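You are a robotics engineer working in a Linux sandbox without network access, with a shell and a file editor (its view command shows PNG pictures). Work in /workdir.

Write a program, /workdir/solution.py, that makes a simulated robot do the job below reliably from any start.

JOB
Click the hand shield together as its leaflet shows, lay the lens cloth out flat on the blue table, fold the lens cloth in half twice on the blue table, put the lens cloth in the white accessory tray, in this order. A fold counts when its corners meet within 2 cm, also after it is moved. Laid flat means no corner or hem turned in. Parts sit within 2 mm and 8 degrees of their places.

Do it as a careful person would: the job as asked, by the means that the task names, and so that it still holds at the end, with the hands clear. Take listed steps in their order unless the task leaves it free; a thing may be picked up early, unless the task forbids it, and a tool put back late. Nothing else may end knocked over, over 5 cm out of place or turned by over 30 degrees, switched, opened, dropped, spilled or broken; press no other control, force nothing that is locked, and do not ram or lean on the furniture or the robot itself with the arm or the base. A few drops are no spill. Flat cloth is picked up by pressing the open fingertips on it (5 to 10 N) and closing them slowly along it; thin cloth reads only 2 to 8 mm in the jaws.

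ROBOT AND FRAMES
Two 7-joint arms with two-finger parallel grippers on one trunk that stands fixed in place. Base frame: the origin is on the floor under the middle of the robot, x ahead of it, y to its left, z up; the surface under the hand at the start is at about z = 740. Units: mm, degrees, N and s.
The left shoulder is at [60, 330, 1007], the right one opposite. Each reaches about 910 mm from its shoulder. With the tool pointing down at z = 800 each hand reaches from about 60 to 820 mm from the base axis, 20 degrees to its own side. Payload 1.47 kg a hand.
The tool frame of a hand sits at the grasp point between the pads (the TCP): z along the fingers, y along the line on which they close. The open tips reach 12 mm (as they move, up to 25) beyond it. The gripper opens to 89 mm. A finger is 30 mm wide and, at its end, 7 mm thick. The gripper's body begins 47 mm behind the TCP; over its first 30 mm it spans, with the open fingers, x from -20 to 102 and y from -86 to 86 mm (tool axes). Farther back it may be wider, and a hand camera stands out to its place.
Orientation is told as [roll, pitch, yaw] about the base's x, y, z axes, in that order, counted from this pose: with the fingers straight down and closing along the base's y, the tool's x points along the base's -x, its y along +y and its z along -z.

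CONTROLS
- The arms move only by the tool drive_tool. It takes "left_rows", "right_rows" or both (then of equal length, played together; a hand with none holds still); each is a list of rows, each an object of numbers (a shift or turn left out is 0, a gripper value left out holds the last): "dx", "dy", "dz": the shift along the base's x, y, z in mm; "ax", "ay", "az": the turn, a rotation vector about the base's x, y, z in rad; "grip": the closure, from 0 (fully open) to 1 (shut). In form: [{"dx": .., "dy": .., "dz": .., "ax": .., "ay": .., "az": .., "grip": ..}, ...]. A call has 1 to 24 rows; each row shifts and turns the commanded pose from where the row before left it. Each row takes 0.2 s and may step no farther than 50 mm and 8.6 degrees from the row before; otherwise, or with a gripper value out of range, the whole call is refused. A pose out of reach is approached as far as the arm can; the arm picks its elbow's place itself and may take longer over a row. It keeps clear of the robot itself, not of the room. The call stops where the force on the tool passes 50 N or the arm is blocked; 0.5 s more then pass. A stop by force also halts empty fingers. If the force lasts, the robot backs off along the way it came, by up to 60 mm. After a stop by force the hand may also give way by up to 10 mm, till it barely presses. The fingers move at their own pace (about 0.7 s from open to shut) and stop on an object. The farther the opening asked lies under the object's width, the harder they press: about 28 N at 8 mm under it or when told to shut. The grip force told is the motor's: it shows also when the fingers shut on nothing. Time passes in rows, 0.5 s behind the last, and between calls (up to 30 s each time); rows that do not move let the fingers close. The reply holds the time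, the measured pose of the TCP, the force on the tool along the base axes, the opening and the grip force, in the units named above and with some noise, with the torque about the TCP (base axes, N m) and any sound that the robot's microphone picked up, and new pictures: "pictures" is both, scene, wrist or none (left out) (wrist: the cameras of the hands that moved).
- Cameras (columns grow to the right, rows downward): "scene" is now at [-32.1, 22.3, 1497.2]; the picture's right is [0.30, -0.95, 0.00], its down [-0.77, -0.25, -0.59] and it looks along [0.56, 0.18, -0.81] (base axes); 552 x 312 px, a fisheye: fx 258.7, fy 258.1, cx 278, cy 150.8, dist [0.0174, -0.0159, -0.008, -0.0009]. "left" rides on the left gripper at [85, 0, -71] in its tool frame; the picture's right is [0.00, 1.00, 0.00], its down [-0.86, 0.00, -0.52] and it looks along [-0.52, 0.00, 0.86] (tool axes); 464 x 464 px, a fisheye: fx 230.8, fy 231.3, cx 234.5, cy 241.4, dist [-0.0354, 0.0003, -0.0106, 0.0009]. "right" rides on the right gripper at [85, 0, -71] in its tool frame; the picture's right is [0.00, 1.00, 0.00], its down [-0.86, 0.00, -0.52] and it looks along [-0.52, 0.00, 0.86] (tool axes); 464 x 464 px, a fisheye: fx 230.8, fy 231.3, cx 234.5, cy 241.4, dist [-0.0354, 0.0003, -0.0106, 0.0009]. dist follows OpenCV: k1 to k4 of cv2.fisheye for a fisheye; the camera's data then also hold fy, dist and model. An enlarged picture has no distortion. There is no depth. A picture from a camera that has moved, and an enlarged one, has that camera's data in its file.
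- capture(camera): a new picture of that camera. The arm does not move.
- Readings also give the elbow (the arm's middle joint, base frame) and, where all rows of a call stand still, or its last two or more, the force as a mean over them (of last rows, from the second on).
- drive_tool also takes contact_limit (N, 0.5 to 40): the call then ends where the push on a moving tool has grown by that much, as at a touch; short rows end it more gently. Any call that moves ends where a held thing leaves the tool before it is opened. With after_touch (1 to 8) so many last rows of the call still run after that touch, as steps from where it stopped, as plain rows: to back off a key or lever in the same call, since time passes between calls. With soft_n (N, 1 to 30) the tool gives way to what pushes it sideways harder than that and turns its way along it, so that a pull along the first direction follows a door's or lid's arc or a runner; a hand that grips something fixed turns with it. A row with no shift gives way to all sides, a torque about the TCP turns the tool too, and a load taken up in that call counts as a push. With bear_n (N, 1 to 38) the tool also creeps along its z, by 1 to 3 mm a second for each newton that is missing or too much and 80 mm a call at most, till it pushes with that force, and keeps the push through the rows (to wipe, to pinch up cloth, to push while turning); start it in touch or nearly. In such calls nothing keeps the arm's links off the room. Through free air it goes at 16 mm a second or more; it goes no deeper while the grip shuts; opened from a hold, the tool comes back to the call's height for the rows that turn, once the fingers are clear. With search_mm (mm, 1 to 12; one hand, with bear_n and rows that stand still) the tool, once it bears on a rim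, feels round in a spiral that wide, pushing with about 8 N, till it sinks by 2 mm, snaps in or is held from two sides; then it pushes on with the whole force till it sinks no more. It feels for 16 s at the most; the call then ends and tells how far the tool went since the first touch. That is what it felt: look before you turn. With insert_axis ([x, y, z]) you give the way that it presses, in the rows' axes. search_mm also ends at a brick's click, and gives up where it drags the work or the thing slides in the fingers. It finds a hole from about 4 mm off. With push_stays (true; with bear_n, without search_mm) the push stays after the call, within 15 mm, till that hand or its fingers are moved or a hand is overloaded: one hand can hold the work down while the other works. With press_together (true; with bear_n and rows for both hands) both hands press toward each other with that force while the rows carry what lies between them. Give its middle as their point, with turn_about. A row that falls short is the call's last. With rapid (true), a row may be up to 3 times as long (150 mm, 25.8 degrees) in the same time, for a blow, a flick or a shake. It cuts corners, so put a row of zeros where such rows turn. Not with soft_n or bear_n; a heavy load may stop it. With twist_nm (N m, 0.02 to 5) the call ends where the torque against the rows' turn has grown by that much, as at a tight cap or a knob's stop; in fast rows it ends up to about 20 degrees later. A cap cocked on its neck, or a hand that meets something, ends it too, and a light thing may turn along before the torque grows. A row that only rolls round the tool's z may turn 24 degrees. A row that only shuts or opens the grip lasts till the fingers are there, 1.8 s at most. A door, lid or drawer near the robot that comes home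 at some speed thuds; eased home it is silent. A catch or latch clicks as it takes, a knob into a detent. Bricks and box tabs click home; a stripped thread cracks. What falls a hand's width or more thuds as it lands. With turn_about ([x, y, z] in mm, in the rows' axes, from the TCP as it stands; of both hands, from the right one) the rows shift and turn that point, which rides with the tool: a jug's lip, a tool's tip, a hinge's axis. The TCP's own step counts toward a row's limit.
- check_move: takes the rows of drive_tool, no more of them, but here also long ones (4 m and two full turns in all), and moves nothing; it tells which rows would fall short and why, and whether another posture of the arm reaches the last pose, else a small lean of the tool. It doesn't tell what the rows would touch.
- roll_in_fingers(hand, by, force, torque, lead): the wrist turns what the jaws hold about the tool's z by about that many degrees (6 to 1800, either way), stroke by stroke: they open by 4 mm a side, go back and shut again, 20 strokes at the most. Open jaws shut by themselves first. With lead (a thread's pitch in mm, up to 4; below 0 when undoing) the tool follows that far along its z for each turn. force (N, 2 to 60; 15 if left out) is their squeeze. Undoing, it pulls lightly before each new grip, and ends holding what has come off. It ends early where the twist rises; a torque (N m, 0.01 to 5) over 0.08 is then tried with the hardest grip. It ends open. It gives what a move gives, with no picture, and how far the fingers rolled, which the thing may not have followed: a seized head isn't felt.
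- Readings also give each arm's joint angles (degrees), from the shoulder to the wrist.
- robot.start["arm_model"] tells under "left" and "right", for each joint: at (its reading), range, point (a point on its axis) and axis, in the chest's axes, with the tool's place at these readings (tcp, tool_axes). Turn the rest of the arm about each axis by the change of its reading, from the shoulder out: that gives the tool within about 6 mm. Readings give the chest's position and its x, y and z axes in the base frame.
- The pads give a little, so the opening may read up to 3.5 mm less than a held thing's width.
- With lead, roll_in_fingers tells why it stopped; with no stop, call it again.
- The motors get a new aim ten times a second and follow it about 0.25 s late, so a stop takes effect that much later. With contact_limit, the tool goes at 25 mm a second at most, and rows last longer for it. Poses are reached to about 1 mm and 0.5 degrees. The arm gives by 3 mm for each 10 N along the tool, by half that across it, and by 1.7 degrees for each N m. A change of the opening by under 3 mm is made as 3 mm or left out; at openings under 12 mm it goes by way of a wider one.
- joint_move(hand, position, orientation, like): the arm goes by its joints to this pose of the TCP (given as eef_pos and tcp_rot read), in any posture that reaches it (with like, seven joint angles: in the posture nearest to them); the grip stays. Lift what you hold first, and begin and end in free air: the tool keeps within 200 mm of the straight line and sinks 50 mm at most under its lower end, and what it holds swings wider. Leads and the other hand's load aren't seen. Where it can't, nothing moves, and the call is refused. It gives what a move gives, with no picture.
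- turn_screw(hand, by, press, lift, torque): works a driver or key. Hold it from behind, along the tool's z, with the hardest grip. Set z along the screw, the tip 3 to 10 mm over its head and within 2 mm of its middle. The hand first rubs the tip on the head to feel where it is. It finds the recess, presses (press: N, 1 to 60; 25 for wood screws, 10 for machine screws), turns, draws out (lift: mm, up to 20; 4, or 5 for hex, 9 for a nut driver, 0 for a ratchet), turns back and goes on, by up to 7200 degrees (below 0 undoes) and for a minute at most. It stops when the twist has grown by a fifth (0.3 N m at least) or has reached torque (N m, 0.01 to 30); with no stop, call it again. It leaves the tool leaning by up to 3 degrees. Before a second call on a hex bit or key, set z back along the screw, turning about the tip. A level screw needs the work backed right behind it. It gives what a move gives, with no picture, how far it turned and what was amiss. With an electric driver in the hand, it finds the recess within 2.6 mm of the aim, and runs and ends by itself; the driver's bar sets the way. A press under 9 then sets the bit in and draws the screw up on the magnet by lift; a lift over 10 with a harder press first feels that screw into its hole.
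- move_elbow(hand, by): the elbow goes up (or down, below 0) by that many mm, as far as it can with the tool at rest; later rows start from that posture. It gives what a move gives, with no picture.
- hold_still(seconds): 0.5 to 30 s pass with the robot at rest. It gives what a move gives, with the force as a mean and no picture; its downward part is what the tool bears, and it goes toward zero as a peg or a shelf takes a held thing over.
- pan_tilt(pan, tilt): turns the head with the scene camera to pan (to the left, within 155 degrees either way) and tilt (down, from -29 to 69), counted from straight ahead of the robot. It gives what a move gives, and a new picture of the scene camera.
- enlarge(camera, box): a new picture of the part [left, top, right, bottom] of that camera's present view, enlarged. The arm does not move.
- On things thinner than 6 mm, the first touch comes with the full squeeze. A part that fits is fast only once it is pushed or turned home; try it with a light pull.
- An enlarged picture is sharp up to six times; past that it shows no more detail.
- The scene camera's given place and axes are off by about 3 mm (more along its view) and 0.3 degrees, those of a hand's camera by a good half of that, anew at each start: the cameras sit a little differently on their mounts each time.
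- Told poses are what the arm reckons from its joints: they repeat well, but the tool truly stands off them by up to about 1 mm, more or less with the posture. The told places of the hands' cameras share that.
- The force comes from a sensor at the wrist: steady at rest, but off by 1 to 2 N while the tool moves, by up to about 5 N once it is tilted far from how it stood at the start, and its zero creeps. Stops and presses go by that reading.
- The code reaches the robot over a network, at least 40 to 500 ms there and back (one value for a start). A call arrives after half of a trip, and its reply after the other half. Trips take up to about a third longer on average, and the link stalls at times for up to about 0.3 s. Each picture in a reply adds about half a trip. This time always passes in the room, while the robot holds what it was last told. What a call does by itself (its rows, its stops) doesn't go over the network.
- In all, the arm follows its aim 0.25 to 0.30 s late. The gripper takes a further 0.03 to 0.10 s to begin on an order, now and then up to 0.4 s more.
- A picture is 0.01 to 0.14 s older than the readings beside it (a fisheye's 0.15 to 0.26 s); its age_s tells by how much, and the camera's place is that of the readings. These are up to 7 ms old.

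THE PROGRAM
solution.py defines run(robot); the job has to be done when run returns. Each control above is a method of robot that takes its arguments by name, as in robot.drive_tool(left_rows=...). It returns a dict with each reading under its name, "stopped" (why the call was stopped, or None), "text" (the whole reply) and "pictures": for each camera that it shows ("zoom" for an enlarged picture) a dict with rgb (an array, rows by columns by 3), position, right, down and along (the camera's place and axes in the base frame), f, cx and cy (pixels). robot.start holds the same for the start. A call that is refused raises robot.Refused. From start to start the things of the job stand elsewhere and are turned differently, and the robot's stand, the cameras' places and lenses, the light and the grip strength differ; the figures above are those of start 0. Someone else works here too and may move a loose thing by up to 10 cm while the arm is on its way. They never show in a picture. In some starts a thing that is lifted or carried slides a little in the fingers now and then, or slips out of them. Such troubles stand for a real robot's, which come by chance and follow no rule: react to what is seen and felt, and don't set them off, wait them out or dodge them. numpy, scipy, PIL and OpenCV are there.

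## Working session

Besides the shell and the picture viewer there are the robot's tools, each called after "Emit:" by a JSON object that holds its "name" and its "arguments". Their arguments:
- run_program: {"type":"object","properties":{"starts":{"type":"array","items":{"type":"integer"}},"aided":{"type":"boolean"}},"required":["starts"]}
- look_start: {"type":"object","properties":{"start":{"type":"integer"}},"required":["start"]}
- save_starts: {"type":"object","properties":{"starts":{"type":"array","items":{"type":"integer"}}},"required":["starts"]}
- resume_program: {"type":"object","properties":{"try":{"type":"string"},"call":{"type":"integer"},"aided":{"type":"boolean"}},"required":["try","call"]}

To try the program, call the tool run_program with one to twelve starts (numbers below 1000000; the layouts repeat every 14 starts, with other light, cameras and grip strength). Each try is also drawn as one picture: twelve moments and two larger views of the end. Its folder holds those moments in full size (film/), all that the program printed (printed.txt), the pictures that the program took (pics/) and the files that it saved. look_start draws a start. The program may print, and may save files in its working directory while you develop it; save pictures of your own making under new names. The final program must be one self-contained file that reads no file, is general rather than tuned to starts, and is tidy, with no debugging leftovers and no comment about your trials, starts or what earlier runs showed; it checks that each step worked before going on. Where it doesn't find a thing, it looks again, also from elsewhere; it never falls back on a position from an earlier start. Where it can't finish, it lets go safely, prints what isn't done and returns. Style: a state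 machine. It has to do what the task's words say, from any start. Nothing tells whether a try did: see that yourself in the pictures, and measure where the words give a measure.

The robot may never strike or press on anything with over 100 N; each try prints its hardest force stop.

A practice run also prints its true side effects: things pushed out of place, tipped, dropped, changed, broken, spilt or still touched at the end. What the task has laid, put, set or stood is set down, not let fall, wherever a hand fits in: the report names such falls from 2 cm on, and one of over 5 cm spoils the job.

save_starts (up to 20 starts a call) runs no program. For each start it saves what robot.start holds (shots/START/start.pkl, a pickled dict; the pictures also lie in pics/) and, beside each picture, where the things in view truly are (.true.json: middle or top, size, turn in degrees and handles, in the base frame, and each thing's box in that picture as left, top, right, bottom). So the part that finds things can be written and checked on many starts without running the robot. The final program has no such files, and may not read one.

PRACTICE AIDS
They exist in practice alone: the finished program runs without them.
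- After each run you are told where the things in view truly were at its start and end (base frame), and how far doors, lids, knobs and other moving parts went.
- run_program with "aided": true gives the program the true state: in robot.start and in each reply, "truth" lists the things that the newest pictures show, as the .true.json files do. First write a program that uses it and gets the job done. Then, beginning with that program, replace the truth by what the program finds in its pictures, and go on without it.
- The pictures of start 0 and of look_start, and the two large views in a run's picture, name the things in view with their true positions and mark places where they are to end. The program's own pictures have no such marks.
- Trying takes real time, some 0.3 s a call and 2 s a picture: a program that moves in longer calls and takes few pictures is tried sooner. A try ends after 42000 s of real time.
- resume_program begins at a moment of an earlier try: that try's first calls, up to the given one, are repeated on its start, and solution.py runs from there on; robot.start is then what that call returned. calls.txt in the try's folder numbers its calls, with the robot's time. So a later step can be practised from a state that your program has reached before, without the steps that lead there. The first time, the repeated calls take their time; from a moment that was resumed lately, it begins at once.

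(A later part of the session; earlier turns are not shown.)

Emit:
{"name": "run_program", "arguments": {"starts": [100,101,102,103,104,105,106,107,108,109,110,111], "aided": true}}

```text
start 100: the program ran to its end; ended at 534 s after 328 calls; force stops 0; side effects: none; picture: runs/038_start100/film.png
truly, at the start (base frame, mm): clear cover glass middle [640.0, 12.0, 759.0], turned -90.0 degrees; dark green filter glass middle [560.0, 12.0, 759.0], turned -90.0 degrees; clear cover glass middle [480.0, 12.0, 759.0], turned -90.0 degrees; yellow glass retainer middle [383.0, -55.0, 756.0], turned 46.0 degrees; black shield grip middle [384.0, 205.0, 771.0], turned 0.0 degrees; lens cloth middle [461.0, 463.0, 760.0], its own corners [[434.0, 566.0, 741.0], [471.0, 438.0, 741.0], [422.0, 347.0, 741.0], [493.0, 382.0, 770.0]], 21% lying open; blue table top [670.0, 490.0, 740.0], turned -90.0 degrees; white accessory tray top [500.0, 763.0, 744.0], turned -86.0 degrees; short kitting board middle [520.0, 130.0, 749.0], turned -90.0 degrees; hand shield middle [554.0, 208.0, 766.0], turned -90.0 degrees
truly, at the end (base frame, mm): clear cover glass middle [640.0, 12.0, 759.0], turned -90.0 degrees; dark green filter glass middle [560.0, 12.0, 759.0], turned -90.0 degrees; clear cover glass middle [480.0, 12.0, 759.0], turned -90.0 degrees; yellow glass retainer middle [383.0, -55.0, 756.0], turned 46.0 degrees; black shield grip middle [384.0, 205.0, 771.0], turned 0.0 degrees; lens cloth middle [417.0, 376.0, 751.0], its own corners [[370.0, 485.0, 746.0], [390.0, 492.0, 741.0], [356.0, 364.0, 745.0], [331.0, 284.0, 745.0]], 31% lying open; blue table top [670.0, 490.0, 740.0], turned -90.0 degrees; white accessory tray top [500.0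, 763.0, 744.0], turned -86.0 degrees; white accessory tray middle [500.0, 763.0, 755.0], turned -86.0 degrees; hand shield middle [554.0, 208.0, 766.0], turned -90.0 degrees
SPREAD_CLOTH: no corner trails within reach
SPREAD_CLOTH: no corner trails within reach
SPREAD_CLOTH: no corner trails within reach
SPREAD_CLOTH: no corner trails within reach
SPREAD_CLOTH: no corner trails within reach
SPREAD_CLOTH: no corner trails within reach
SPREAD_CLOTH: no corner trails within reach
FOLD_AGAIN: the quarters do not lie on each other
Not done: put in the clear cover glass; put in the dark green filter glass; put in the clear cover glass; put in the yellow retainer; put in the black grip; lay the lens cloth out flat; fold it in half; fold it in half again; put it in the tray

start 101: the program ran to its end; ended at 618 s after 342 calls; force stops 0; side effects: none; picture: runs/038_start101/film.png
truly, at the start (base frame, mm): clear cover glass middle [640.0, 12.0, 759.0], turned -90.0 degrees; dark green filter glass middle [560.0, 12.0, 759.0], turned -90.0 degrees; clear cover glass middle [480.0, 12.0, 759.0], turned -90.0 degrees; yellow glass retainer middle [374.0, -32.0, 756.0], turned -180.0 degrees; black shield grip middle [384.0, 205.0, 771.0], turned 0.0 degrees; lens cloth middle [537.0, 446.0, 756.0], its own corners [[516.0, 540.0, 741.0], [588.0, 472.0, 741.0], [502.0, 329.0, 750.0], [447.0, 358.0, 741.0]], 27% lying open; blue table top [670.0, 490.0, 740.0], turned -90.0 degrees; white accessory tray top [560.0, 733.0, 744.0], turned -90.0 degrees; short kitting board middle [520.0, 130.0, 749.0], turned -90.0 degrees; hand shield middle [554.0, 208.0, 766.0], turned -90.0 degrees; shield leaflet middle [821.0, 439.0, 873.0], turned -86.0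 degrees; white accessory tray middle [560.0, 733.0, 755.0], turned -90.0 degrees
truly, at the end (base frame, mm): clear cover glass middle [640.0, 12.0, 759.0], turned -90.0 degrees; dark green filter glass middle [560.0, 12.0, 759.0], turned -90.0 degrees; clear cover glass middle [480.0, 12.0, 759.0], turned -90.0 degrees; yellow glass retainer middle [374.0, -32.0, 756.0], turned -180.0 degrees; black shield grip middle [384.0, 205.0, 771.0], turned 0.0 degrees; lens cloth middle [569.0, 729.0, 749.0], its own corners [[638.0, 670.0, 749.0], [642.0, 663.0, 745.0], [661.0, 680.0, 749.0], [632.0, 660.0, 749.0]], 26% lying open; blue table top [670.0, 490.0, 740.0], turned -90.0 degrees; white accessory tray top [559.0, 734.0, 744.0], turned -90.0 degrees; white accessory tray middle [559.0, 734.0, 755.0], turned -90.0 degrees; hand shield middle [554.0, 208.0, 766.0], turned -90.0 degrees
FOLD_AGAIN: the quarters do not lie on each other
Not done: put in the clear cover glass; put in the dark green filter glass; put in the clear cover glass; put in the yellow retainer; put in the black grip

start 102: the program ran to its end; ended at 367 s after 221 calls; force stops 0; side effects: none; picture: runs/038_start102/film.png
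truly, at the start (base frame, mm): clear cover glass middle [690.0, -138.0, 759.0], turned -90.0 degrees; dark green filter glass middle [610.0, -138.0, 759.0], turned -90.0 degrees; clear cover glass middle [530.0, -138.0, 759.0], turned -90.0 degrees; yellow glass retainer middle [412.0, -225.0, 753.0], turned 81.0 degrees; black shield grip middle [434.0, 55.0, 771.0], turned 0.0 degrees; lens cloth middle [524.0, 328.0, 759.0], its own corners [[500.0, 421.0, 741.0], [573.0, 345.0, 741.0], [487.0, 219.0, 741.0], [482.0, 248.0, 741.0]], 19% lying open; blue table top [720.0, 340.0, 740.0], turned -90.0 degrees; white accessory tray top [551.0, 582.0, 744.0], turned -72.0 degrees; hand shield middle [604.0, 58.0, 766.0], turned -90.0 degrees; short kitting board middle [570.0, -20.0, 749.0], turned -90.0 degrees
truly, at the end (base frame, mm): clear cover glass middle [690.0, -138.0, 759.0], turned -90.0 degrees; dark green filter glass middle [610.0, -138.0, 759.0], turned -90.0 degrees; clear cover glass middle [530.0, -138.0, 759.0], turned -90.0 degrees; yellow glass retainer middle [412.0, -225.0, 753.0], turned 81.0 degrees; black shield grip middle [434.0, 55.0, 771.0], turned 0.0 degrees; lens cloth middle [557.0, 580.0, 749.0], its own corners [[638.0, 555.0, 745.0], [655.0, 536.0, 745.0], [653.0, 539.0, 746.0], [625.0, 537.0, 756.0]], 27% lying open; blue table top [720.0, 340.0, 740.0], turned -90.0 degrees; white accessory tray top [550.0, 581.0, 744.0], turned -72.0 degrees; white accessory tray middle [550.0, 581.0, 755.0], turned -72.0 degrees
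Not done: put in the clear cover glass; put in the dark green filter glass; put in the clear cover glass; put in the yellow retainer; put in the black grip

start 103: the program ran to its end; ended at 597 s after 328 calls; force stops 0; side effects: none; picture: runs/038_start103/film.png
truly, at the start (base frame, mm): clear cover glass middle [690.0, -138.0, 759.0], turned -90.0 degrees; dark green filter glass middle [610.0, -138.0, 759.0], turned -90.0 degrees; clear cover glass middle [530.0, -138.0, 759.0], turned -90.0 degrees; yellow glass retainer middle [419.0, -192.0, 756.0], turned 33.0 degrees; black shield grip middle [434.0, 55.0, 771.0], turned 0.0 degrees; lens cloth middle [566.0, 354.0, 757.0], its own corners [[563.0, 451.0, 741.0], [623.0, 362.0, 742.0], [509.0, 255.0, 741.0], [557.0, 278.0, 760.0]], 20% lying open; blue table top [720.0, 340.0, 740.0], turned -90.0 degrees; white accessory tray top [503.0, 583.0, 744.0], turned -95.0 degrees; short kitting board middle [570.0, -20.0, 749.0], turned -90.0 degrees; hand shield middle [604.0, 58.0, 766.0], turned -90.0 degrees
truly, at the end (base frame, mm): clear cover glass middle [690.0, -138.0, 759.0], turned -90.0 degrees; dark green filter glass middle [610.0, -138.0, 759.0], turned -90.0 degrees; clear cover glass middle [530.0, -138.0, 759.0], turned -90.0 degrees; yellow glass retainer middle [419.0, -192.0, 756.0], turned 33.0 degrees; black shield grip middle [434.0, 55.0, 771.0], turned 0.0 degrees; lens cloth middle [587.0, 336.0, 744.0], its own corners [[456.0, 246.0, 746.0], [643.0, 198.0, 741.0], [631.0, 461.0, 760.0], [460.0, 478.0, 745.0]], 68% lying open; blue table top [720.0, 340.0, 740.0], turned -90.0 degrees; white accessory tray top [504.0, 585.0, 744.0], turned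 -95.0 degrees; white accessory tray middle [504.0, 585.0, 755.0], turned -95.0 degrees
SPREAD_CLOTH: the cloth is still doubled
SPREAD_CLOTH: the cloth is still doubled
SPREAD_CLOTH: no corner trails within reach
Not done: put in the clear cover glass; put in the dark green filter glass; put in the clear cover glass; put in the yellow retainer; put in the black grip; lay the lens cloth out flat; fold it in half; fold it in half again; put it in the tray

start 104: the program ran to its end; ended at 547 s after 343 calls; force stops 0; side effects: none; picture: runs/038_start104/film.png
truly, at the start (base frame, mm): clear cover glass middle [640.0, 12.0, 759.0], turned -90.0 degrees; dark green filter glass middle [560.0, 12.0, 759.0], turned -90.0 degrees; clear cover glass middle [480.0, 12.0, 759.0], turned -90.0 degrees; yellow glass retainer middle [393.0, -8.0, 756.0], turned -116.0 degrees; black shield grip middle [384.0, 205.0, 771.0], turned 0.0 degrees; lens cloth middle [473.0, 495.0, 757.0], its own corners [[467.0, 591.0, 741.0], [525.0, 494.0, 741.0], [419.0, 394.0, 741.0], [456.0, 422.0, 752.0]], 17% lying open; blue table top [670.0, 490.0, 740.0], turned -90.0 degrees; white accessory tray top [501.0, 779.0, 744.0], turned -111.0 degrees; short kitting board middle [520.0, 130.0, 749.0], turned -90.0 degrees; hand shield middle [554.0, 208.0, 766.0], turned -90.0 degrees
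truly, at the end (base frame, mm): clear cover glass middle [640.0, 12.0, 759.0], turned -90.0 degrees; dark green filter glass middle [560.0, 12.0, 759.0], turned -90.0 degrees; clear cover glass middle [480.0, 12.0, 759.0], turned -90.0 degrees; yellow glass retainer middle [393.0, -8.0, 756.0], turned -116.0 degrees; black shield grip middle [384.0, 205.0, 771.0], turned 0.0 degrees; lens cloth middle [548.0, 496.0, 744.0], its own corners [[395.0, 375.0, 747.0], [602.0, 381.0, 756.0], [585.0, 579.0, 759.0], [432.0, 617.0, 741.0]], 72% lying open; blue table top [670.0, 490.0, 740.0], turned -90.0 degrees; white accessory tray top [501.0, 780.0, 744.0], turned -111.0 degrees; white accessory tray middle [501.0, 780.0, 755.0], turned -111.0 degrees; hand shield middle [554.0, 208.0, 766.0], turned -90.0 degrees
SPREAD_CLOTH: the cloth is still doubled
SPREAD_CLOTH: no corner trails within reach
FOLD_AGAIN: the quarters do not lie on each other
SPREAD_CLOTH: no corner trails within reach
SPREAD_CLOTH: no corner trails within reach
Not done: put in the clear cover glass; put in the dark green filter glass; put in the clear cover glass; put in the yellow retainer; put in the black grip; lay the lens cloth out flat; fold it in half; fold it in half again; put it in the tray

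start 105: the program ran to its end; ended at 535 s after 295 calls; force stops 0; side effects: none; picture: runs/038_start105/film.png
truly, at the start (base frame, mm): clear cover glass middle [690.0, -188.0, 759.0], turned -90.0 degrees; dark green filter glass middle [610.0, -188.0, 759.0], turned -90.0 degrees; clear cover glass middle [530.0, -188.0, 759.0], turned -90.0 degrees; yellow glass retainer middle [446.0, -244.0, 756.0], turned 113.0 degrees; black shield grip middle [434.0, 5.0, 771.0], turned 0.0 degrees; lens cloth middle [575.0, 262.0, 760.0], its own corners [[566.0, 359.0, 741.0], [634.0, 281.0, 743.0], [538.0, 159.0, 741.0], [574.0, 181.0, 760.0]], 19% lying open; blue table top [720.0, 290.0, 740.0], turned -90.0 degrees; white accessory tray top [634.0, 535.0, 744.0], turned -92.0 degrees; short kitting board middle [570.0, -70.0, 749.0], turned -90.0 degrees; hand shield middle [604.0, 8.0, 766.0], turned -90.0 degrees
truly, at the end (base frame, mm): clear cover glass middle [690.0, -188.0, 759.0], turned -90.0 degrees; dark green filter glass middle [610.0, -188.0, 759.0], turned -90.0 degrees; clear cover glass middle [530.0, -188.0, 759.0], turned -90.0 degrees; yellow glass retainer middle [446.0, -244.0, 756.0], turned 113.0 degrees; black shield grip middle [434.0, 5.0, 771.0], turned 0.0 degrees; lens cloth middle [538.0, 273.0, 743.0], its own corners [[395.0, 124.0, 746.0], [650.0, 143.0, 741.0], [668.0, 364.0, 741.0], [409.0, 385.0, 748.0]], 85% lying open; blue table top [720.0, 290.0, 740.0], turned -90.0 degrees; white accessory tray top [633.0, 537.0, 744.0], turned -92.0 degrees; white accessory tray middle [633.0, 537.0, 755.0], turned -92.0 degrees
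SPREAD_CLOTH: the cloth is still doubled
SPREAD_CLOTH: the cloth is still doubled
SPREAD_CLOTH: no corner trails within reach
SPREAD_CLOTH: no corner trails within reach
Not done: put in the clear cover glass; put in the dark green filter glass; put in the clear cover glass; put in the yellow retainer; put in the black grip; lay the lens cloth out flat; fold it in half; fold it in half again; put it in the tray

start 106: the program ran to its end; ended at 507 s after 303 calls; force stops 0; side effects: none; picture: runs/038_start106/film.png
truly, at the start (base frame, mm): clear cover glass middle [690.0, -138.0, 759.0], turned -90.0 degrees; dark green filter glass middle [610.0, -138.0, 759.0], turned -90.0 degrees; clear cover glass middle [530.0, -138.0, 759.0], turned -90.0 degrees; yellow glass retainer middle [448.0, -138.0, 756.0], turned -90.0 degrees; black shield grip middle [434.0, 55.0, 771.0], turned 0.0 degrees; lens cloth middle [574.0, 271.0, 760.0], its own corners [[549.0, 383.0, 741.0], [624.0, 298.0, 742.0], [525.0, 169.0, 755.0], [575.0, 186.0, 791.0]], 21% lying open; blue table top [720.0, 340.0, 740.0], turned -90.0 degrees; white accessory tray top [552.0, 615.0, 744.0], turned -71.0 degrees; hand shield middle [604.0, 58.0, 766.0], turned -90.0 degrees; short kitting board middle [570.0, -20.0, 749.0], turned -90.0 degrees
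truly, at the end (base frame, mm): clear cover glass middle [690.0, -138.0, 759.0], turned -90.0 degrees; dark green filter glass middle [610.0, -138.0, 759.0], turned -90.0 degrees; clear cover glass middle [530.0, -138.0, 759.0], turned -90.0 degrees; yellow glass retainer middle [448.0, -138.0, 756.0], turned -90.0 degrees; black shield grip middle [434.0, 55.0, 771.0], turned 0.0 degrees; lens cloth middle [542.0, 353.0, 743.0], its own corners [[683.0, 470.0, 741.0], [685.0, 212.0, 741.0], [399.0, 205.0, 748.0], [413.0, 498.0, 755.0]], 92% lying open; blue table top [720.0, 340.0, 740.0], turned -90.0 degrees; white accessory tray top [553.0, 614.0, 744.0], turned -71.0 degrees; white accessory tray middle [553.0, 614.0, 755.0], turned -71.0 degrees
FOLD_AGAIN: the fingers have not caught the cloth
Not done: put in the clear cover glass; put in the dark green filter glass; put in the clear cover glass; put in the yellow retainer; put in the black grip; lay the lens cloth out flat; fold it in half; fold it in half again; put it in the tray

start 107: the program ran to its end; ended at 514 s after 294 calls; force stops 0; side effects: none; picture: runs/038_start107/film.png
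truly, at the start (base frame, mm): clear cover glass middle [640.0, 12.0, 759.0], turned -90.0 degrees; dark green filter glass middle [560.0, 12.0, 759.0], turned -90.0 degrees; clear cover glass middle [480.0, 12.0, 759.0], turned -90.0 degrees; yellow glass retainer middle [398.0, 12.0, 756.0], turned -90.0 degrees; black shield grip middle [384.0, 205.0, 771.0], turned 0.0 degrees; lens cloth middle [533.0, 503.0, 761.0], its own corners [[516.0, 611.0, 741.0], [579.0, 518.0, 742.0], [475.0, 407.0, 741.0], [559.0, 428.0, 747.0]], 20% lying open; blue table top [670.0, 490.0, 740.0], turned -90.0 degrees; white accessory tray top [500.0, 758.0, 744.0], turned -89.0 degrees; short kitting board middle [520.0, 130.0, 749.0], turned -90.0 degrees; hand shield middle [554.0, 208.0, 766.0], turned -90.0 degrees
truly, at the end (base frame, mm): clear cover glass middle [640.0, 12.0, 759.0], turned -90.0 degrees; dark green filter glass middle [560.0, 12.0, 759.0], turned -90.0 degrees; clear cover glass middle [480.0, 12.0, 759.0], turned -90.0 degrees; yellow glass retainer middle [398.0, 12.0, 756.0], turned -90.0 degrees; black shield grip middle [384.0, 205.0, 771.0], turned 0.0 degrees; lens cloth middle [580.0, 467.0, 749.0], its own corners [[491.0, 593.0, 741.0], [612.0, 358.0, 764.0], [591.0, 375.0, 747.0], [562.0, 535.0, 753.0]], 33% lying open; blue table top [670.0, 490.0, 740.0], turned -90.0 degrees; white accessory tray top [502.0, 760.0, 744.0], turned -90.0 degrees; white accessory tray middle [502.0, 760.0, 755.0], turned -90.0 degrees; hand shield middle [554.0, 208.0, 766.0], turned -90.0 degrees
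SPREAD_CLOTH: the cloth is still doubled
LAY_BACK: the cloth is not in view
SPREAD_CLOTH: the cloth is still doubled
Not done: put in the clear cover glass; put in the dark green filter glass; put in the clear cover glass; put in the yellow retainer; put in the black grip; lay the lens cloth out flat; fold it in half; fold it in half again; put it in the tray

start 108: the program ran to its end; ended at 517 s after 280 calls; force stops 0; side effects: none; picture: runs/038_start108/film.png
truly, at the start (base frame, mm): clear cover glass middle [640.0, 12.0, 759.0], turned -90.0 degrees; dark green filter glass middle [560.0, 12.0, 759.0], turned -90.0 degrees; clear cover glass middle [480.0, 12.0, 759.0], turned -90.0 degrees; yellow glass retainer middle [355.0, -69.0, 753.0], turned 83.0 degrees; black shield grip middle [374.0, 258.0, 764.0], turned 21.0 degrees; lens cloth middle [520.0, 543.0, 760.0], its own corners [[517.0, 641.0, 741.0], [579.0, 552.0, 741.0], [447.0, 447.0, 742.0], [474.0, 462.0, 744.0]], 26% lying open; blue table top [670.0, 490.0, 740.0], turned -90.0 degrees; white accessory tray top [512.0, 785.0, 744.0], turned -105.0 degrees; hand shield middle [554.0, 208.0, 766.0], turned -90.0 degrees; shield leaflet middle [803.0, 402.0, 873.0], turned -91.0 degrees; short kitting board middle [520.0, 130.0, 749.0], turned -90.0 degrees
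truly, at the end (base frame, mm): clear cover glass middle [640.0, 12.0, 759.0], turned -90.0 degrees; dark green filter glass middle [560.0, 12.0, 759.0], turned -90.0 degrees; clear cover glass middle [480.0, 12.0, 759.0], turned -90.0 degrees; yellow glass retainer middle [355.0, -69.0, 753.0], turned 83.0 degrees; black shield grip middle [374.0, 258.0, 764.0], turned 21.0 degrees; lens cloth middle [441.0, 396.0, 747.0], its own corners [[288.0, 387.0, 674.0], [464.0, 334.0, 741.0], [566.0, 377.0, 741.0], [511.0, 459.0, 752.0]], 38% lying open; blue table top [670.0, 490.0, 740.0], turned -90.0 degrees; white accessory tray top [512.0, 784.0, 744.0], turned -105.0 degrees; hand shield middle [554.0, 208.0, 766.0], turned -90.0 degrees; white accessory tray middle [512.0, 784.0, 755.0], turned -105.0 degrees
STOW_CLOTH: the cloth does not lie folded in the tray
SPREAD_CLOTH: no corner trails within reach
SPREAD_CLOTH: no corner trails within reach
Not done: put in the clear cover glass; put in the dark green filter glass; put in the clear cover glass; put in the yellow retainer; put in the black grip; lay the lens cloth out flat; fold it in half; fold it in half again; put it in the tray

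start 109: the program ran to its end; ended at 47 s after 35 calls; force stops 0; side effects: none; picture: runs/038_start109/film.png
truly, at the start (base frame, mm): clear cover glass middle [690.0, -188.0, 759.0], turned -90.0 degrees; dark green filter glass middle [610.0, -188.0, 759.0], turned -90.0 degrees; clear cover glass middle [530.0, -188.0, 759.0], turned -90.0 degrees; yellow glass retainer middle [419.0, -261.0, 755.0], turned -126.0 degrees; black shield grip middle [434.0, 5.0, 771.0], turned 0.0 degrees; lens cloth middle [609.0, 289.0, 760.0], its own corners [[601.0, 386.0, 741.0], [653.0, 289.0, 742.0], [552.0, 202.0, 742.0], [566.0, 228.0, 778.0]], 18% lying open; blue table top [720.0, 290.0, 740.0], turned -90.0 degrees; white accessory tray top [596.0, 521.0, 744.0], turned -103.0 degrees; short kitting board middle [570.0, -70.0, 749.0], turned -90.0 degrees; hand shield middle [604.0, 8.0, 766.0], turned -90.0 degrees
truly, at the end (base frame, mm): clear cover glass middle [690.0, -188.0, 759.0], turned -90.0 degrees; dark green filter glass middle [610.0, -188.0, 759.0], turned -90.0 degrees; clear cover glass middle [530.0, -188.0, 759.0], turned -90.0 degrees; yellow glass retainer middle [419.0, -261.0, 755.0], turned -126.0 degrees; black shield grip middle [434.0, 5.0, 771.0], turned 0.0 degrees; lens cloth middle [609.0, 289.0, 760.0], its own corners [[601.0, 386.0, 741.0], [653.0, 289.0, 742.0], [552.0, 202.0, 742.0], [566.0, 228.0, 778.0]], 18% lying open; blue table top [720.0, 290.0, 740.0], turned -90.0 degrees; white accessory tray top [596.0, 521.0, 744.0], turned -103.0 degrees; white accessory tray middle [596.0, 521.0, 755.0], turned -103.0 degrees
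MAKE_ROOM: the tray is not in sight
MAKE_ROOM: the tray is not in sight
MAKE_ROOM: the tray is not in sight
Not done: put in the clear cover glass; put in the dark green filter glass; put in the clear cover glass; put in the yellow retainer; put in the black grip; lay the lens cloth out flat; fold it in half; fold it in half again; put it in the tray

start 110: the program ran to its end; ended at 534 s after 300 calls; force stops 0; side effects: none; picture: runs/038_start110/film.png
truly, at the start (base frame, mm): clear cover glass middle [690.0, -138.0, 759.0], turned -90.0 degrees; dark green filter glass middle [610.0, -138.0, 759.0], turned -90.0 degrees; clear cover glass middle [530.0, -138.0, 759.0], turned -90.0 degrees; yellow glass retainer middle [420.0, -153.0, 756.0], turned -108.0 degrees; black shield grip middle [434.0, 55.0, 771.0], turned 0.0 degrees; lens cloth middle [629.0, 331.0, 759.0], its own corners [[616.0, 428.0, 741.0], [681.0, 346.0, 741.0], [592.0, 220.0, 741.0], [623.0, 248.0, 761.0]], 20% lying open; blue table top [720.0, 340.0, 740.0], turned -90.0 degrees; white accessory tray top [534.0, 590.0, 744.0], turned -108.0 degrees; short kitting board middle [570.0, -20.0, 749.0], turned -90.0 degrees; hand shield middle [604.0, 58.0, 766.0], turned -90.0 degrees
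truly, at the end (base frame, mm): clear cover glass middle [690.0, -138.0, 759.0], turned -90.0 degrees; dark green filter glass middle [610.0, -138.0, 759.0], turned -90.0 degrees; clear cover glass middle [530.0, -138.0, 759.0], turned -90.0 degrees; yellow glass retainer middle [420.0, -153.0, 756.0], turned -108.0 degrees; black shield grip middle [434.0, 55.0, 771.0], turned 0.0 degrees; lens cloth middle [432.0, 338.0, 727.0], its own corners [[562.0, 188.0, 746.0], [355.0, 195.0, 656.0], [368.0, 481.0, 659.0], [558.0, 466.0, 757.0]], 71% lying open; blue table top [720.0, 340.0, 740.0], turned -90.0 degrees; white accessory tray top [535.0, 593.0, 744.0], turned -109.0 degrees; white accessory tray middle [535.0, 593.0, 755.0], turned -109.0 degrees
SPREAD_CLOTH: no corner trails within reach
SPREAD_CLOTH: no corner trails within reach
SPREAD_CLOTH: no corner trails within reach
SPREAD_CLOTH: no corner trails within reach
Not done: put in the clear cover glass; put in the dark green filter glass; put in the clear cover glass; put in the yellow retainer; put in the black grip; lay the lens cloth out flat; fold it in half; fold it in half again; put it in the tray

start 111: the program ran to its end; ended at 557 s after 324 calls; force stops 0; side effects: none; picture: runs/038_start111/film.png
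truly, at the start (base frame, mm): clear cover glass middle [690.0, -138.0, 759.0], turned -90.0 degrees; dark green filter glass middle [610.0, -138.0, 759.0], turned -90.0 degrees; clear cover glass middle [530.0, -138.0, 759.0], turned -90.0 degrees; yellow glass retainer middle [422.0, -146.0, 756.0], turned -136.0 degrees; black shield grip middle [434.0, 55.0, 771.0], turned 0.0 degrees; lens cloth middle [532.0, 305.0, 760.0], its own corners [[493.0, 398.0, 741.0], [575.0, 319.0, 742.0], [505.0, 193.0, 741.0], [496.0, 227.0, 747.0]], 17% lying open; blue table top [720.0, 340.0, 740.0], turned -90.0 degrees; white accessory tray top [532.0, 567.0, 744.0], turned -91.0 degrees; hand shield middle [604.0, 58.0, 766.0], turned -90.0 degrees
truly, at the end (base frame, mm): clear cover glass middle [690.0, -138.0, 759.0], turned -90.0 degrees; dark green filter glass middle [610.0, -138.0, 759.0], turned -90.0 degrees; clear cover glass middle [530.0, -138.0, 759.0], turned -90.0 degrees; yellow glass retainer middle [422.0, -146.0, 756.0], turned -136.0 degrees; black shield grip middle [434.0, 55.0, 771.0], turned 0.0 degrees; lens cloth middle [611.0, 313.0, 746.0], its own corners [[433.0, 362.0, 741.0], [659.0, 467.0, 770.0], [609.0, 194.0, 749.0], [594.0, 352.0, 742.0]], 52% lying open; blue table top [720.0, 340.0, 740.0], turned -90.0 degrees; white accessory tray top [532.0, 568.0, 744.0], turned -90.0 degrees; white accessory tray middle [532.0, 568.0, 755.0], turned -90.0 degrees
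SPREAD_CLOTH: the cloth is still doubled
Not done: put in the clear cover glass; put in the dark green filter glass; put in the clear cover glass; put in the yellow retainer; put in the black grip; lay the lens cloth out flat; fold it in half; fold it in half again; put it in the tray
```

```bash
cd /workdir/runs; for k in 100 101 102; do echo "=== $k"; grep -v '^t[0-9]' 038_start$k/log.txt | grep -v "  pic\|  fit\|locate" | cut -c1-190; done
```

```text
=== 100
== PREPARE t0
== MAKE_ROOM t12
zone [319.56135899 321.58766128]
combing False
== JUDGE_CLOTH t29
  shape t32 area 0.22 rect [[131,23],[62,215],[157,249],[226,57]] size [101. 203.  20.] misfit [43. 35. 30.]
== SPREAD_CLOTH t32
  pinch 44 l[114 135]=3.5
  ct trail cloth [[65,94,1],[83,117,1],[136,34,1],[221,31,38]] top 78 open 0.20 pairs 29 92 | 98 172 all 172
!! no corner trails within reach
== FREE_CLOTH t54
== JUDGE_CLOTH t67
  shape t69 area 0.26 rect [[137,89],[198,202],[360,114],[299,1]] size [184. 129. -28.] misfit [31. 31. 20.]
== SPREAD_CLOTH t69
  pinch 44 l[173 136]=3.2
  ct trail cloth [[168,75,52],[184,90,63],[41,1,11],[50,17,21]] top 82 open 0.30 pairs 24 20 | 176 135 all 176
!! no corner trails within reach
== FREE_CLOTH t88
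== JUDGE_CLOTH t95
  shape t97 area 0.37 rect [[111,-11],[79,118],[311,176],[343,47]] size [239. 133.  14.] misfit [16. 12.  6.]
== SPREAD_CLOTH t97
  pinch 44 l[182 114]=2.6
  ct trail cloth [[59,40,6],[194,54,8],[128,22,11],[91,90,9]] top 78 open 0.21 pairs 135 77 | 73 59 all 135
!! no corner trails within reach
== FREE_CLOTH t120
== JUDGE_CLOTH t127
  shape t130 area 0.25 rect [[128,56],[202,186],[329,115],[256,-16]] size [146. 150. -29.] misfit [32. 19. 11.]
== SPREAD_CLOTH t130
  pinch 44 l[162  64]=1.9
  ct trail cloth [[158,85,58],[8,4,5],[-24,116,-103],[13,129,1]] top 74 open 0.30 pairs 178 111 | 158 161 all 244
!! no corner trails within reach
== FREE_CLOTH t158
== JUDGE_CLOTH t166
  shape t168 area 0.33 rect [[88,141],[218,250],[340,106],[211,-4]] size [189. 170. -50.] misfit [76. 59. 43.]
== SPREAD_CLOTH t168
  pinch 44 l[121 134]=2.6
  ct trail cloth [[159,24,1],[66,58,3],[124,100,80],[63,142,1]] top 82 open 0.22 pairs 99 108 | 105 152 all 152
!! no corner trails within reach
== FREE_CLOTH t186
== JUDGE_CLOTH t193
  shape t195 area 0.26 rect [[125,26],[141,160],[305,140],[289,6]] size [166. 135.  -7.] misfit [24. 21. 25.]
== SPREAD_CLOTH t195
  pinch 44 l[162  56]=4.5
  ct trail cloth [[130,72,13],[165,101,46],[154,141,1],[156,138,2]] top 88 open 0.15 pairs 56 3 | 61 71 all 74
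!! no corner trails within reach
== FREE_CLOTH t215
== JUDGE_CLOTH t222
  shape t224 area 0.21 rect [[175,89],[238,186],[369,103],[306,5]] size [155. 116. -33.] misfit [24. 12. 13.]
== SPREAD_CLOTH t224
  pinch 44 l[227 134]=1.9
  ct trail cloth [[167,74,51],[70,80,11],[176,90,59],[208,118,41]] top 84 open 0.17 pairs 105 46 | 116 60 all 146
!! no corner trails within reach
== FREE_CLOTH t243
== JUDGE_CLOTH t250
  shape t252 area 0.20 rect [[235,-32],[136,47],[223,155],[321,76]] size [139. 127.  51.] misfit [44. 36. 25.]
== SPREAD_CLOTH t252
  pinch 44 l[167  49]=7.7
  ct trail cloth [[20,176,3],[167,105,75],[-45,100,-27],[-28,-25,-92]] top 90 open 0.32 pairs 178 141 | 235 227 all 287
  pinch 45 r[180  50]=1.9
  ct comb cloth [[129,197,1],[267,311,67],[66,160,1],[274,18,29]] top 81 open 0.50 pairs 190 253 | 259 232 all 295
  shape t304 area 0.58
  pinch 45 l[105 162]=2.6
  stretch 229 223
  ct comb cloth [[69,42,2],[125,321,19],[260,267,77],[275,19,29]] top 77 open 0.74 pairs 285 253 | 156 209 all 337
== JUDGE_CLOTH t338
  shape t344 area 0.81 rect [[69,45],[106,333],[343,302],[306,14]] size [239. 291.  -7.] misfit [15.  6.  7.]
== LAY_BACK t344
  pinch 45 r[105  59]=1.9 l[133 299]=0.0
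  pinch 50 l[134 289]=1.9
  stretch 230 224
== JUDGE_CLOTH t389
  shape t391 area 0.70 rect [[-7,33],[-14,322],[191,328],[198,38]] size [205. 290.   1.] misfit [7. 3. 7.]
== SLIDE_CLOTH t391
  rub [166. 183.] [121.  -1.] -1
== JUDGE_CLOTH t398
  shape t400 area 1.01 rect [[18,28],[10,318],[307,327],[316,37]] size [298. 290.   2.] misfit [7. 5. 5.]
== FOLD_ONCE t400
  pinch 50 r[161  57]=1.9 l[154 301]=1.6
  ct hang cloth [[-21,64,-58],[-50,348,-37],[-14,371,-43],[-10,75,-57]] top 84 open 0.17 pairs 286 296 | 43 15 all 307
  shape t437 area 0.52 rect [[11,14],[-9,160],[290,202],[311,56]] size [302. 148.   8.] misfit [11.  7.  8.]
== FOLD_AGAIN t444
  hems [140.9 178.4] 0.0
  rub [144. 155.] [ 1. -7.] 0
  hems [141.5 174.4] 0.0
  rub [145. 151.] [ 1. -7.] 0
  hems [142.  170.4] 0.0
  rub [145. 147.] [ 1. -7.] 0
  hems [142.3 168.4] 3.0
  pinch 48 r[156  72]=1.6 l[145 151]=10.9
  ct hang cloth [[-27,157,-55],[-8,153,-38],[44,48,3],[-8,35,4]] top 87 open 0.17 pairs 25 53 | 124 136 all 142
  shape t507 area 0.33 rect [[27,-13],[54,173],[204,151],[176,-36]] size [151. 189.  -8.] misfit [35. 24. 26.]
!! the quarters do not lie on each other
== FREE_CLOTH t507
== JUDGE_CLOTH t507
== RETURN_TRAY t507
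== WITHDRAW t528
=== 101
== PREPARE t0
== MAKE_ROOM t12
zone [321.4017525  322.60435448]
combing True
== JUDGE_CLOTH t30
  shape t32 area 0.29
== SPREAD_CLOTH t32
  pinch 44 l[158  51]=1.9
  ct trail cloth [[-7,166,3],[-26,-3,-77],[8,151,1],[168,76,55]] top 73 open 0.38 pairs 187 184 | 175 203 all 247
  pinch 45 r[80 59]=2.4
  ct comb cloth [[103,188,2],[280,42,29],[131,182,1],[261,277,37]] top 65 open 0.41 pairs 231 164 | 206 184 all 235
  shape t86 area 0.48
  pinch 45 l[145 193]=1.9
  stretch 225 219
  ct comb cloth [[250,267,55],[281,41,26],[63,44,1],[101,337,1]] top 61 open 0.78 pairs 229 295 | 219 173 all 347
== JUDGE_CLOTH t118
  shape t121 area 0.85 rect [[63,45],[95,337],[345,310],[314,18]] size [252. 294.  -6.] misfit [13.  8.  4.]
== LAY_BACK t121
  pinch 45 r[96 63]=1.9 l[123 304]=1.9
  stretch 254 248
  ct comb cloth [[-2,305,5],[19,16,8],[225,36,33],[208,307,50]] top 57 open 0.80 pairs 289 272 | 208 214 all 353
== JUDGE_CLOTH t164
  shape t167 area 0.73 rect [[-15,37],[-12,332],[200,330],[197,35]] size [212. 295.  -1.] misfit [7. 4. 2.]
== SLIDE_CLOTH t167
  rub [170. 182.] [116.   1.] 1
== JUDGE_CLOTH t174
  shape t177 area 1.02 rect [[20,27],[8,320],[306,332],[318,38]] size [299. 293.   2.] misfit [9. 5. 3.]
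== LAY_BACK t177
  pinch 45 r[48 52]=2.4 l[ 37 288]=2.4
  stretch 232 226
  ct comb cloth [[16,293,7],[33,4,9],[230,17,42],[223,294,56]] top 62 open 0.76 pairs 289 277 | 200 212 all 350
== JUDGE_CLOTH t219
  shape t222 area 0.73 rect [[-15,18],[-12,313],[200,311],[197,16]] size [212. 295.  -1.] misfit [8. 3. 3.]
== SLIDE_CLOTH t222
  rub [170. 176.] [117.  20.] 1
== JUDGE_CLOTH t229
  shape t231 area 1.03 rect [[17,35],[18,328],[317,328],[316,34]] size [299. 293.  -0.] misfit [8. 4. 4.]
== FOLD_ONCE t231
  pinch 50 r[161  59]=2.4 l[162 306]=2.4
  ct hang cloth [[-16,373,-33],[-11,82,-43],[-14,62,-45],[-12,359,-52]] top 84 open 0.19 pairs 291 297 | 20 23 all 311
  shape t267 area 0.51 rect [[17,10],[0,155],[302,191],[320,45]] size [305. 147.   7.] misfit [13.  7.  8.]
== FOLD_AGAIN t273
  hems [151.4 171.4] 0.0
  rub [154. 148.] [ 1. -7.] 0
  hems [151.8 168.1] 0.0
  rub [155. 145.] [ 1. -7.] 0
  hems [152.  166.6] 0.0
  rub [155. 143.] [ 1. -7.] 0
  hems [152.1 165.4] 0.0
  pinch 48 r[163  69]=1.6 l[154 148]=10.8
  ct hang cloth [[-34,-34,-130],[-67,28,-113],[-27,161,-52],[-22,150,-41]] top 86 open 0.17 pairs 72 16 | 151 204 all 210
  shape t329 area 0.35
!! the quarters do not lie on each other
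== FREE_CLOTH t329
== JUDGE_CLOTH t329
  shape t330 area 0.35
== SPREAD_CLOTH t330
  pinch 44 l[43 43]=3.2
  ct trail cloth [[49,195,1],[147,83,45],[28,142,1],[-39,53,-15]] top 74 open 0.38 pairs 155 112 | 139 167 all 197
  pinch 45 r[191  66]=1.9
  ct comb cloth [[140,162,1],[238,258,38],[113,238,1],[261,34,36]] top 62 open 0.43 pairs 142 254 | 131 179 all 254
  shape t392 area 0.48 rect [[219,20],[115,242],[280,319],[383,97]] size [182. 245.  25.] misfit [67. 48. 43.]
  pinch 45 l[151 223]=2.7
  stretch 242 236
  ct comb cloth [[47,66,1],[108,350,1],[265,276,73],[263,33,34]] top 73 open 0.78 pairs 290 246 | 187 220 all 354
== JUDGE_CLOTH t426
  shape t429 area 0.84 rect [[49,65],[97,352],[345,311],[297,24]] size [251. 291.  -9.] misfit [19. 14.  8.]
== LAY_BACK t429
  pinch 45 r[79 80]=1.6 l[132 317]=1.9
  stretch 237 231
  ct comb cloth [[236,31,28],[211,295,42],[22,328,7],[9,32,1]] top 60 open 0.76 pairs 265 296 | 195 228 all 366
== JUDGE_CLOTH t468
  shape t471 area 0.74 rect [[-4,38],[-21,328],[196,340],[212,50]] size [217. 291.   3.] misfit [11.  5. 12.]
== SLIDE_CLOTH t471
  rub [176. 190.] [111. -12.] -3
== JUDGE_CLOTH t479
  shape t482 area 1.01 rect [[15,39],[15,328],[313,328],[313,39]] size [298. 289.   0.] misfit [7. 4. 5.]
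== FOLD_ONCE t482
  pinch 50 r[159  63]=2.4 l[159 306]=1.9
  ct hang cloth [[-9,60,-38],[-14,348,-60],[-20,371,-45],[-9,75,-57]] top 82 open 0.17 pairs 288 296 | 28 24 all 311
  shape t518 area 0.53 rect [[5,17],[-11,164],[294,198],[311,51]] size [307. 148.   6.] misfit [13.  2. 12.]
== FOLD_AGAIN t524
  hems [141.6 179. ] 7.2
  pinch 48 r[154  71]=1.9 l[144 161]=2.4
  ct hang cloth [[-23,148,-61],[-19,156,-59],[-13,141,-81],[-22,159,-54]] top 82 open 0.10 pairs 9 33 | 27 13 all 33
  shape t561 area 0.28 rect [[31,17],[39,171],[194,163],[186,9]] size [155. 154.  -3.] misfit [14.  6. 11.]
== STOW_CLOTH t565
  pinch 46 l[158  40]=3.2
  ct stow cloth [[210,448,9],[214,442,5],[233,458,8],[203,438,9]] top 35 open 0.26 pairs 8 36 | 25 12 all 36
== RETURN_TRAY t597
== WITHDRAW t612
=== 102
== PREPARE t0
== MAKE_ROOM t12
zone [368.39937061 169.17667948]
combing False
== JUDGE_CLOTH t31
  shape t33 area 0.19 rect [[117,53],[110,242],[193,246],[201,56]] size [ 84. 190.   2.] misfit [18. 13. 22.]
== SPREAD_CLOTH t33
  pinch 44 l[137  75]=3.2
  ct trail cloth [[-52,120,-30],[-25,11,-91],[81,42,8],[165,87,78]] top 78 open 0.40 pairs 127 118 | 148 244 all 265
  pinch 45 r[185  67]=2.0
  ct comb cloth [[96,106,31],[288,9,32],[214,144,2],[259,268,67]] top 67 open 0.40 pairs 215 147 | 156 232 all 262
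  shape t92 area 0.47
  pinch 45 l[136 117]=2.8
  stretch 189 183
  ct comb cloth [[267,212,77],[292,10,35],[75,6,1],[82,228,1]] top 77 open 0.67 pairs 207 222 | 219 200 all 304
== JUDGE_CLOTH t124
  shape t127 area 0.74 rect [[75,-5],[70,259],[310,263],[315,-1]] size [240. 264.   1.] misfit [21.  6. 10.]
== SLIDE_CLOTH t127
  rub [100. 196.] [-50.  41.] -1
== JUDGE_CLOTH t133
  shape t136 area 0.73 rect [[25,39],[27,299],[269,297],[267,37]] size [242. 260.  -0.] misfit [21.  6.  6.]
== LAY_BACK t136
  pinch 45 r[56 68]=2.0 l[ 58 269]=2.0
  stretch 204 198
== JUDGE_CLOTH t168
  shape t171 area 0.67 rect [[-20,24],[-8,288],[207,279],[195,15]] size [216. 264.  -2.] misfit [8. 4. 6.]
== SLIDE_CLOTH t171
  rub [173. 158.] [113.  20.] 2
== JUDGE_CLOTH t178
  shape t180 area 0.90 rect [[19,28],[14,288],[310,294],[315,33]] size [296. 261.   1.] misfit [4. 5. 8.]
== TURN_CLOTH t180
  pinch 45 r[48 59]=2.0 l[298  50]=2.5
  stretch 247 241
  ct comb cloth [[39,315,1],[294,291,64],[290,18,49],[35,25,9]] top 64 open 0.84 pairs 263 258 | 273 290 all 391
== JUDGE_CLOTH t216
  shape t219 area 0.99 rect [[27,23],[30,313],[320,310],[317,19]] size [290. 291.  -1.] misfit [7. 3. 7.]
== FOLD_ONCE t219
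  pinch 50 r[168  47]=2.0 l[170 290]=2.0
  ct hang cloth [[-12,368,-27],[-10,360,-61],[-12,68,-58],[-17,76,-30]] top 86 open 0.16 pairs 34 29 | 292 292 all 301
  shape t255 area 0.55 rect [[11,12],[-5,168],[293,199],[310,43]] size [300. 157.   6.] misfit [8. 6. 7.]
== FOLD_AGAIN t261
  hems [144.  183.6] 0.0
  rub [147. 160.] [ 1. -7.] 0
  hems [144.2 182.1] 0.0
  rub [147. 159.] [ 1. -7.] 0
  hems [144.2 182. ] 19.8
  rub [148. 142.] [-1. 13.] 0
  hems [142.9 194.5] 0.0
  pinch 48 r[156  69]=2.8 l[145 177]=2.8
  ct hang cloth [[-10,139,-54],[-10,169,-54],[-15,171,-57],[-26,157,-36]] top 90 open 0.10 pairs 30 27 | 6 30 all 32
  shape t318 area 0.28 rect [[47,20],[51,181],[204,177],[200,16]] size [153. 161.  -2.] misfit [15.  6.  5.]
== STOW_CLOTH t322
  pinch 46 l[172  46]=3.5
  ct stow cloth [[207,460,5],[217,438,5],[217,440,6],[190,447,16]] top 32 open 0.26 pairs 24 29 | 2 24 all 30
== RETURN_TRAY t349
== WITHDRAW t362
```

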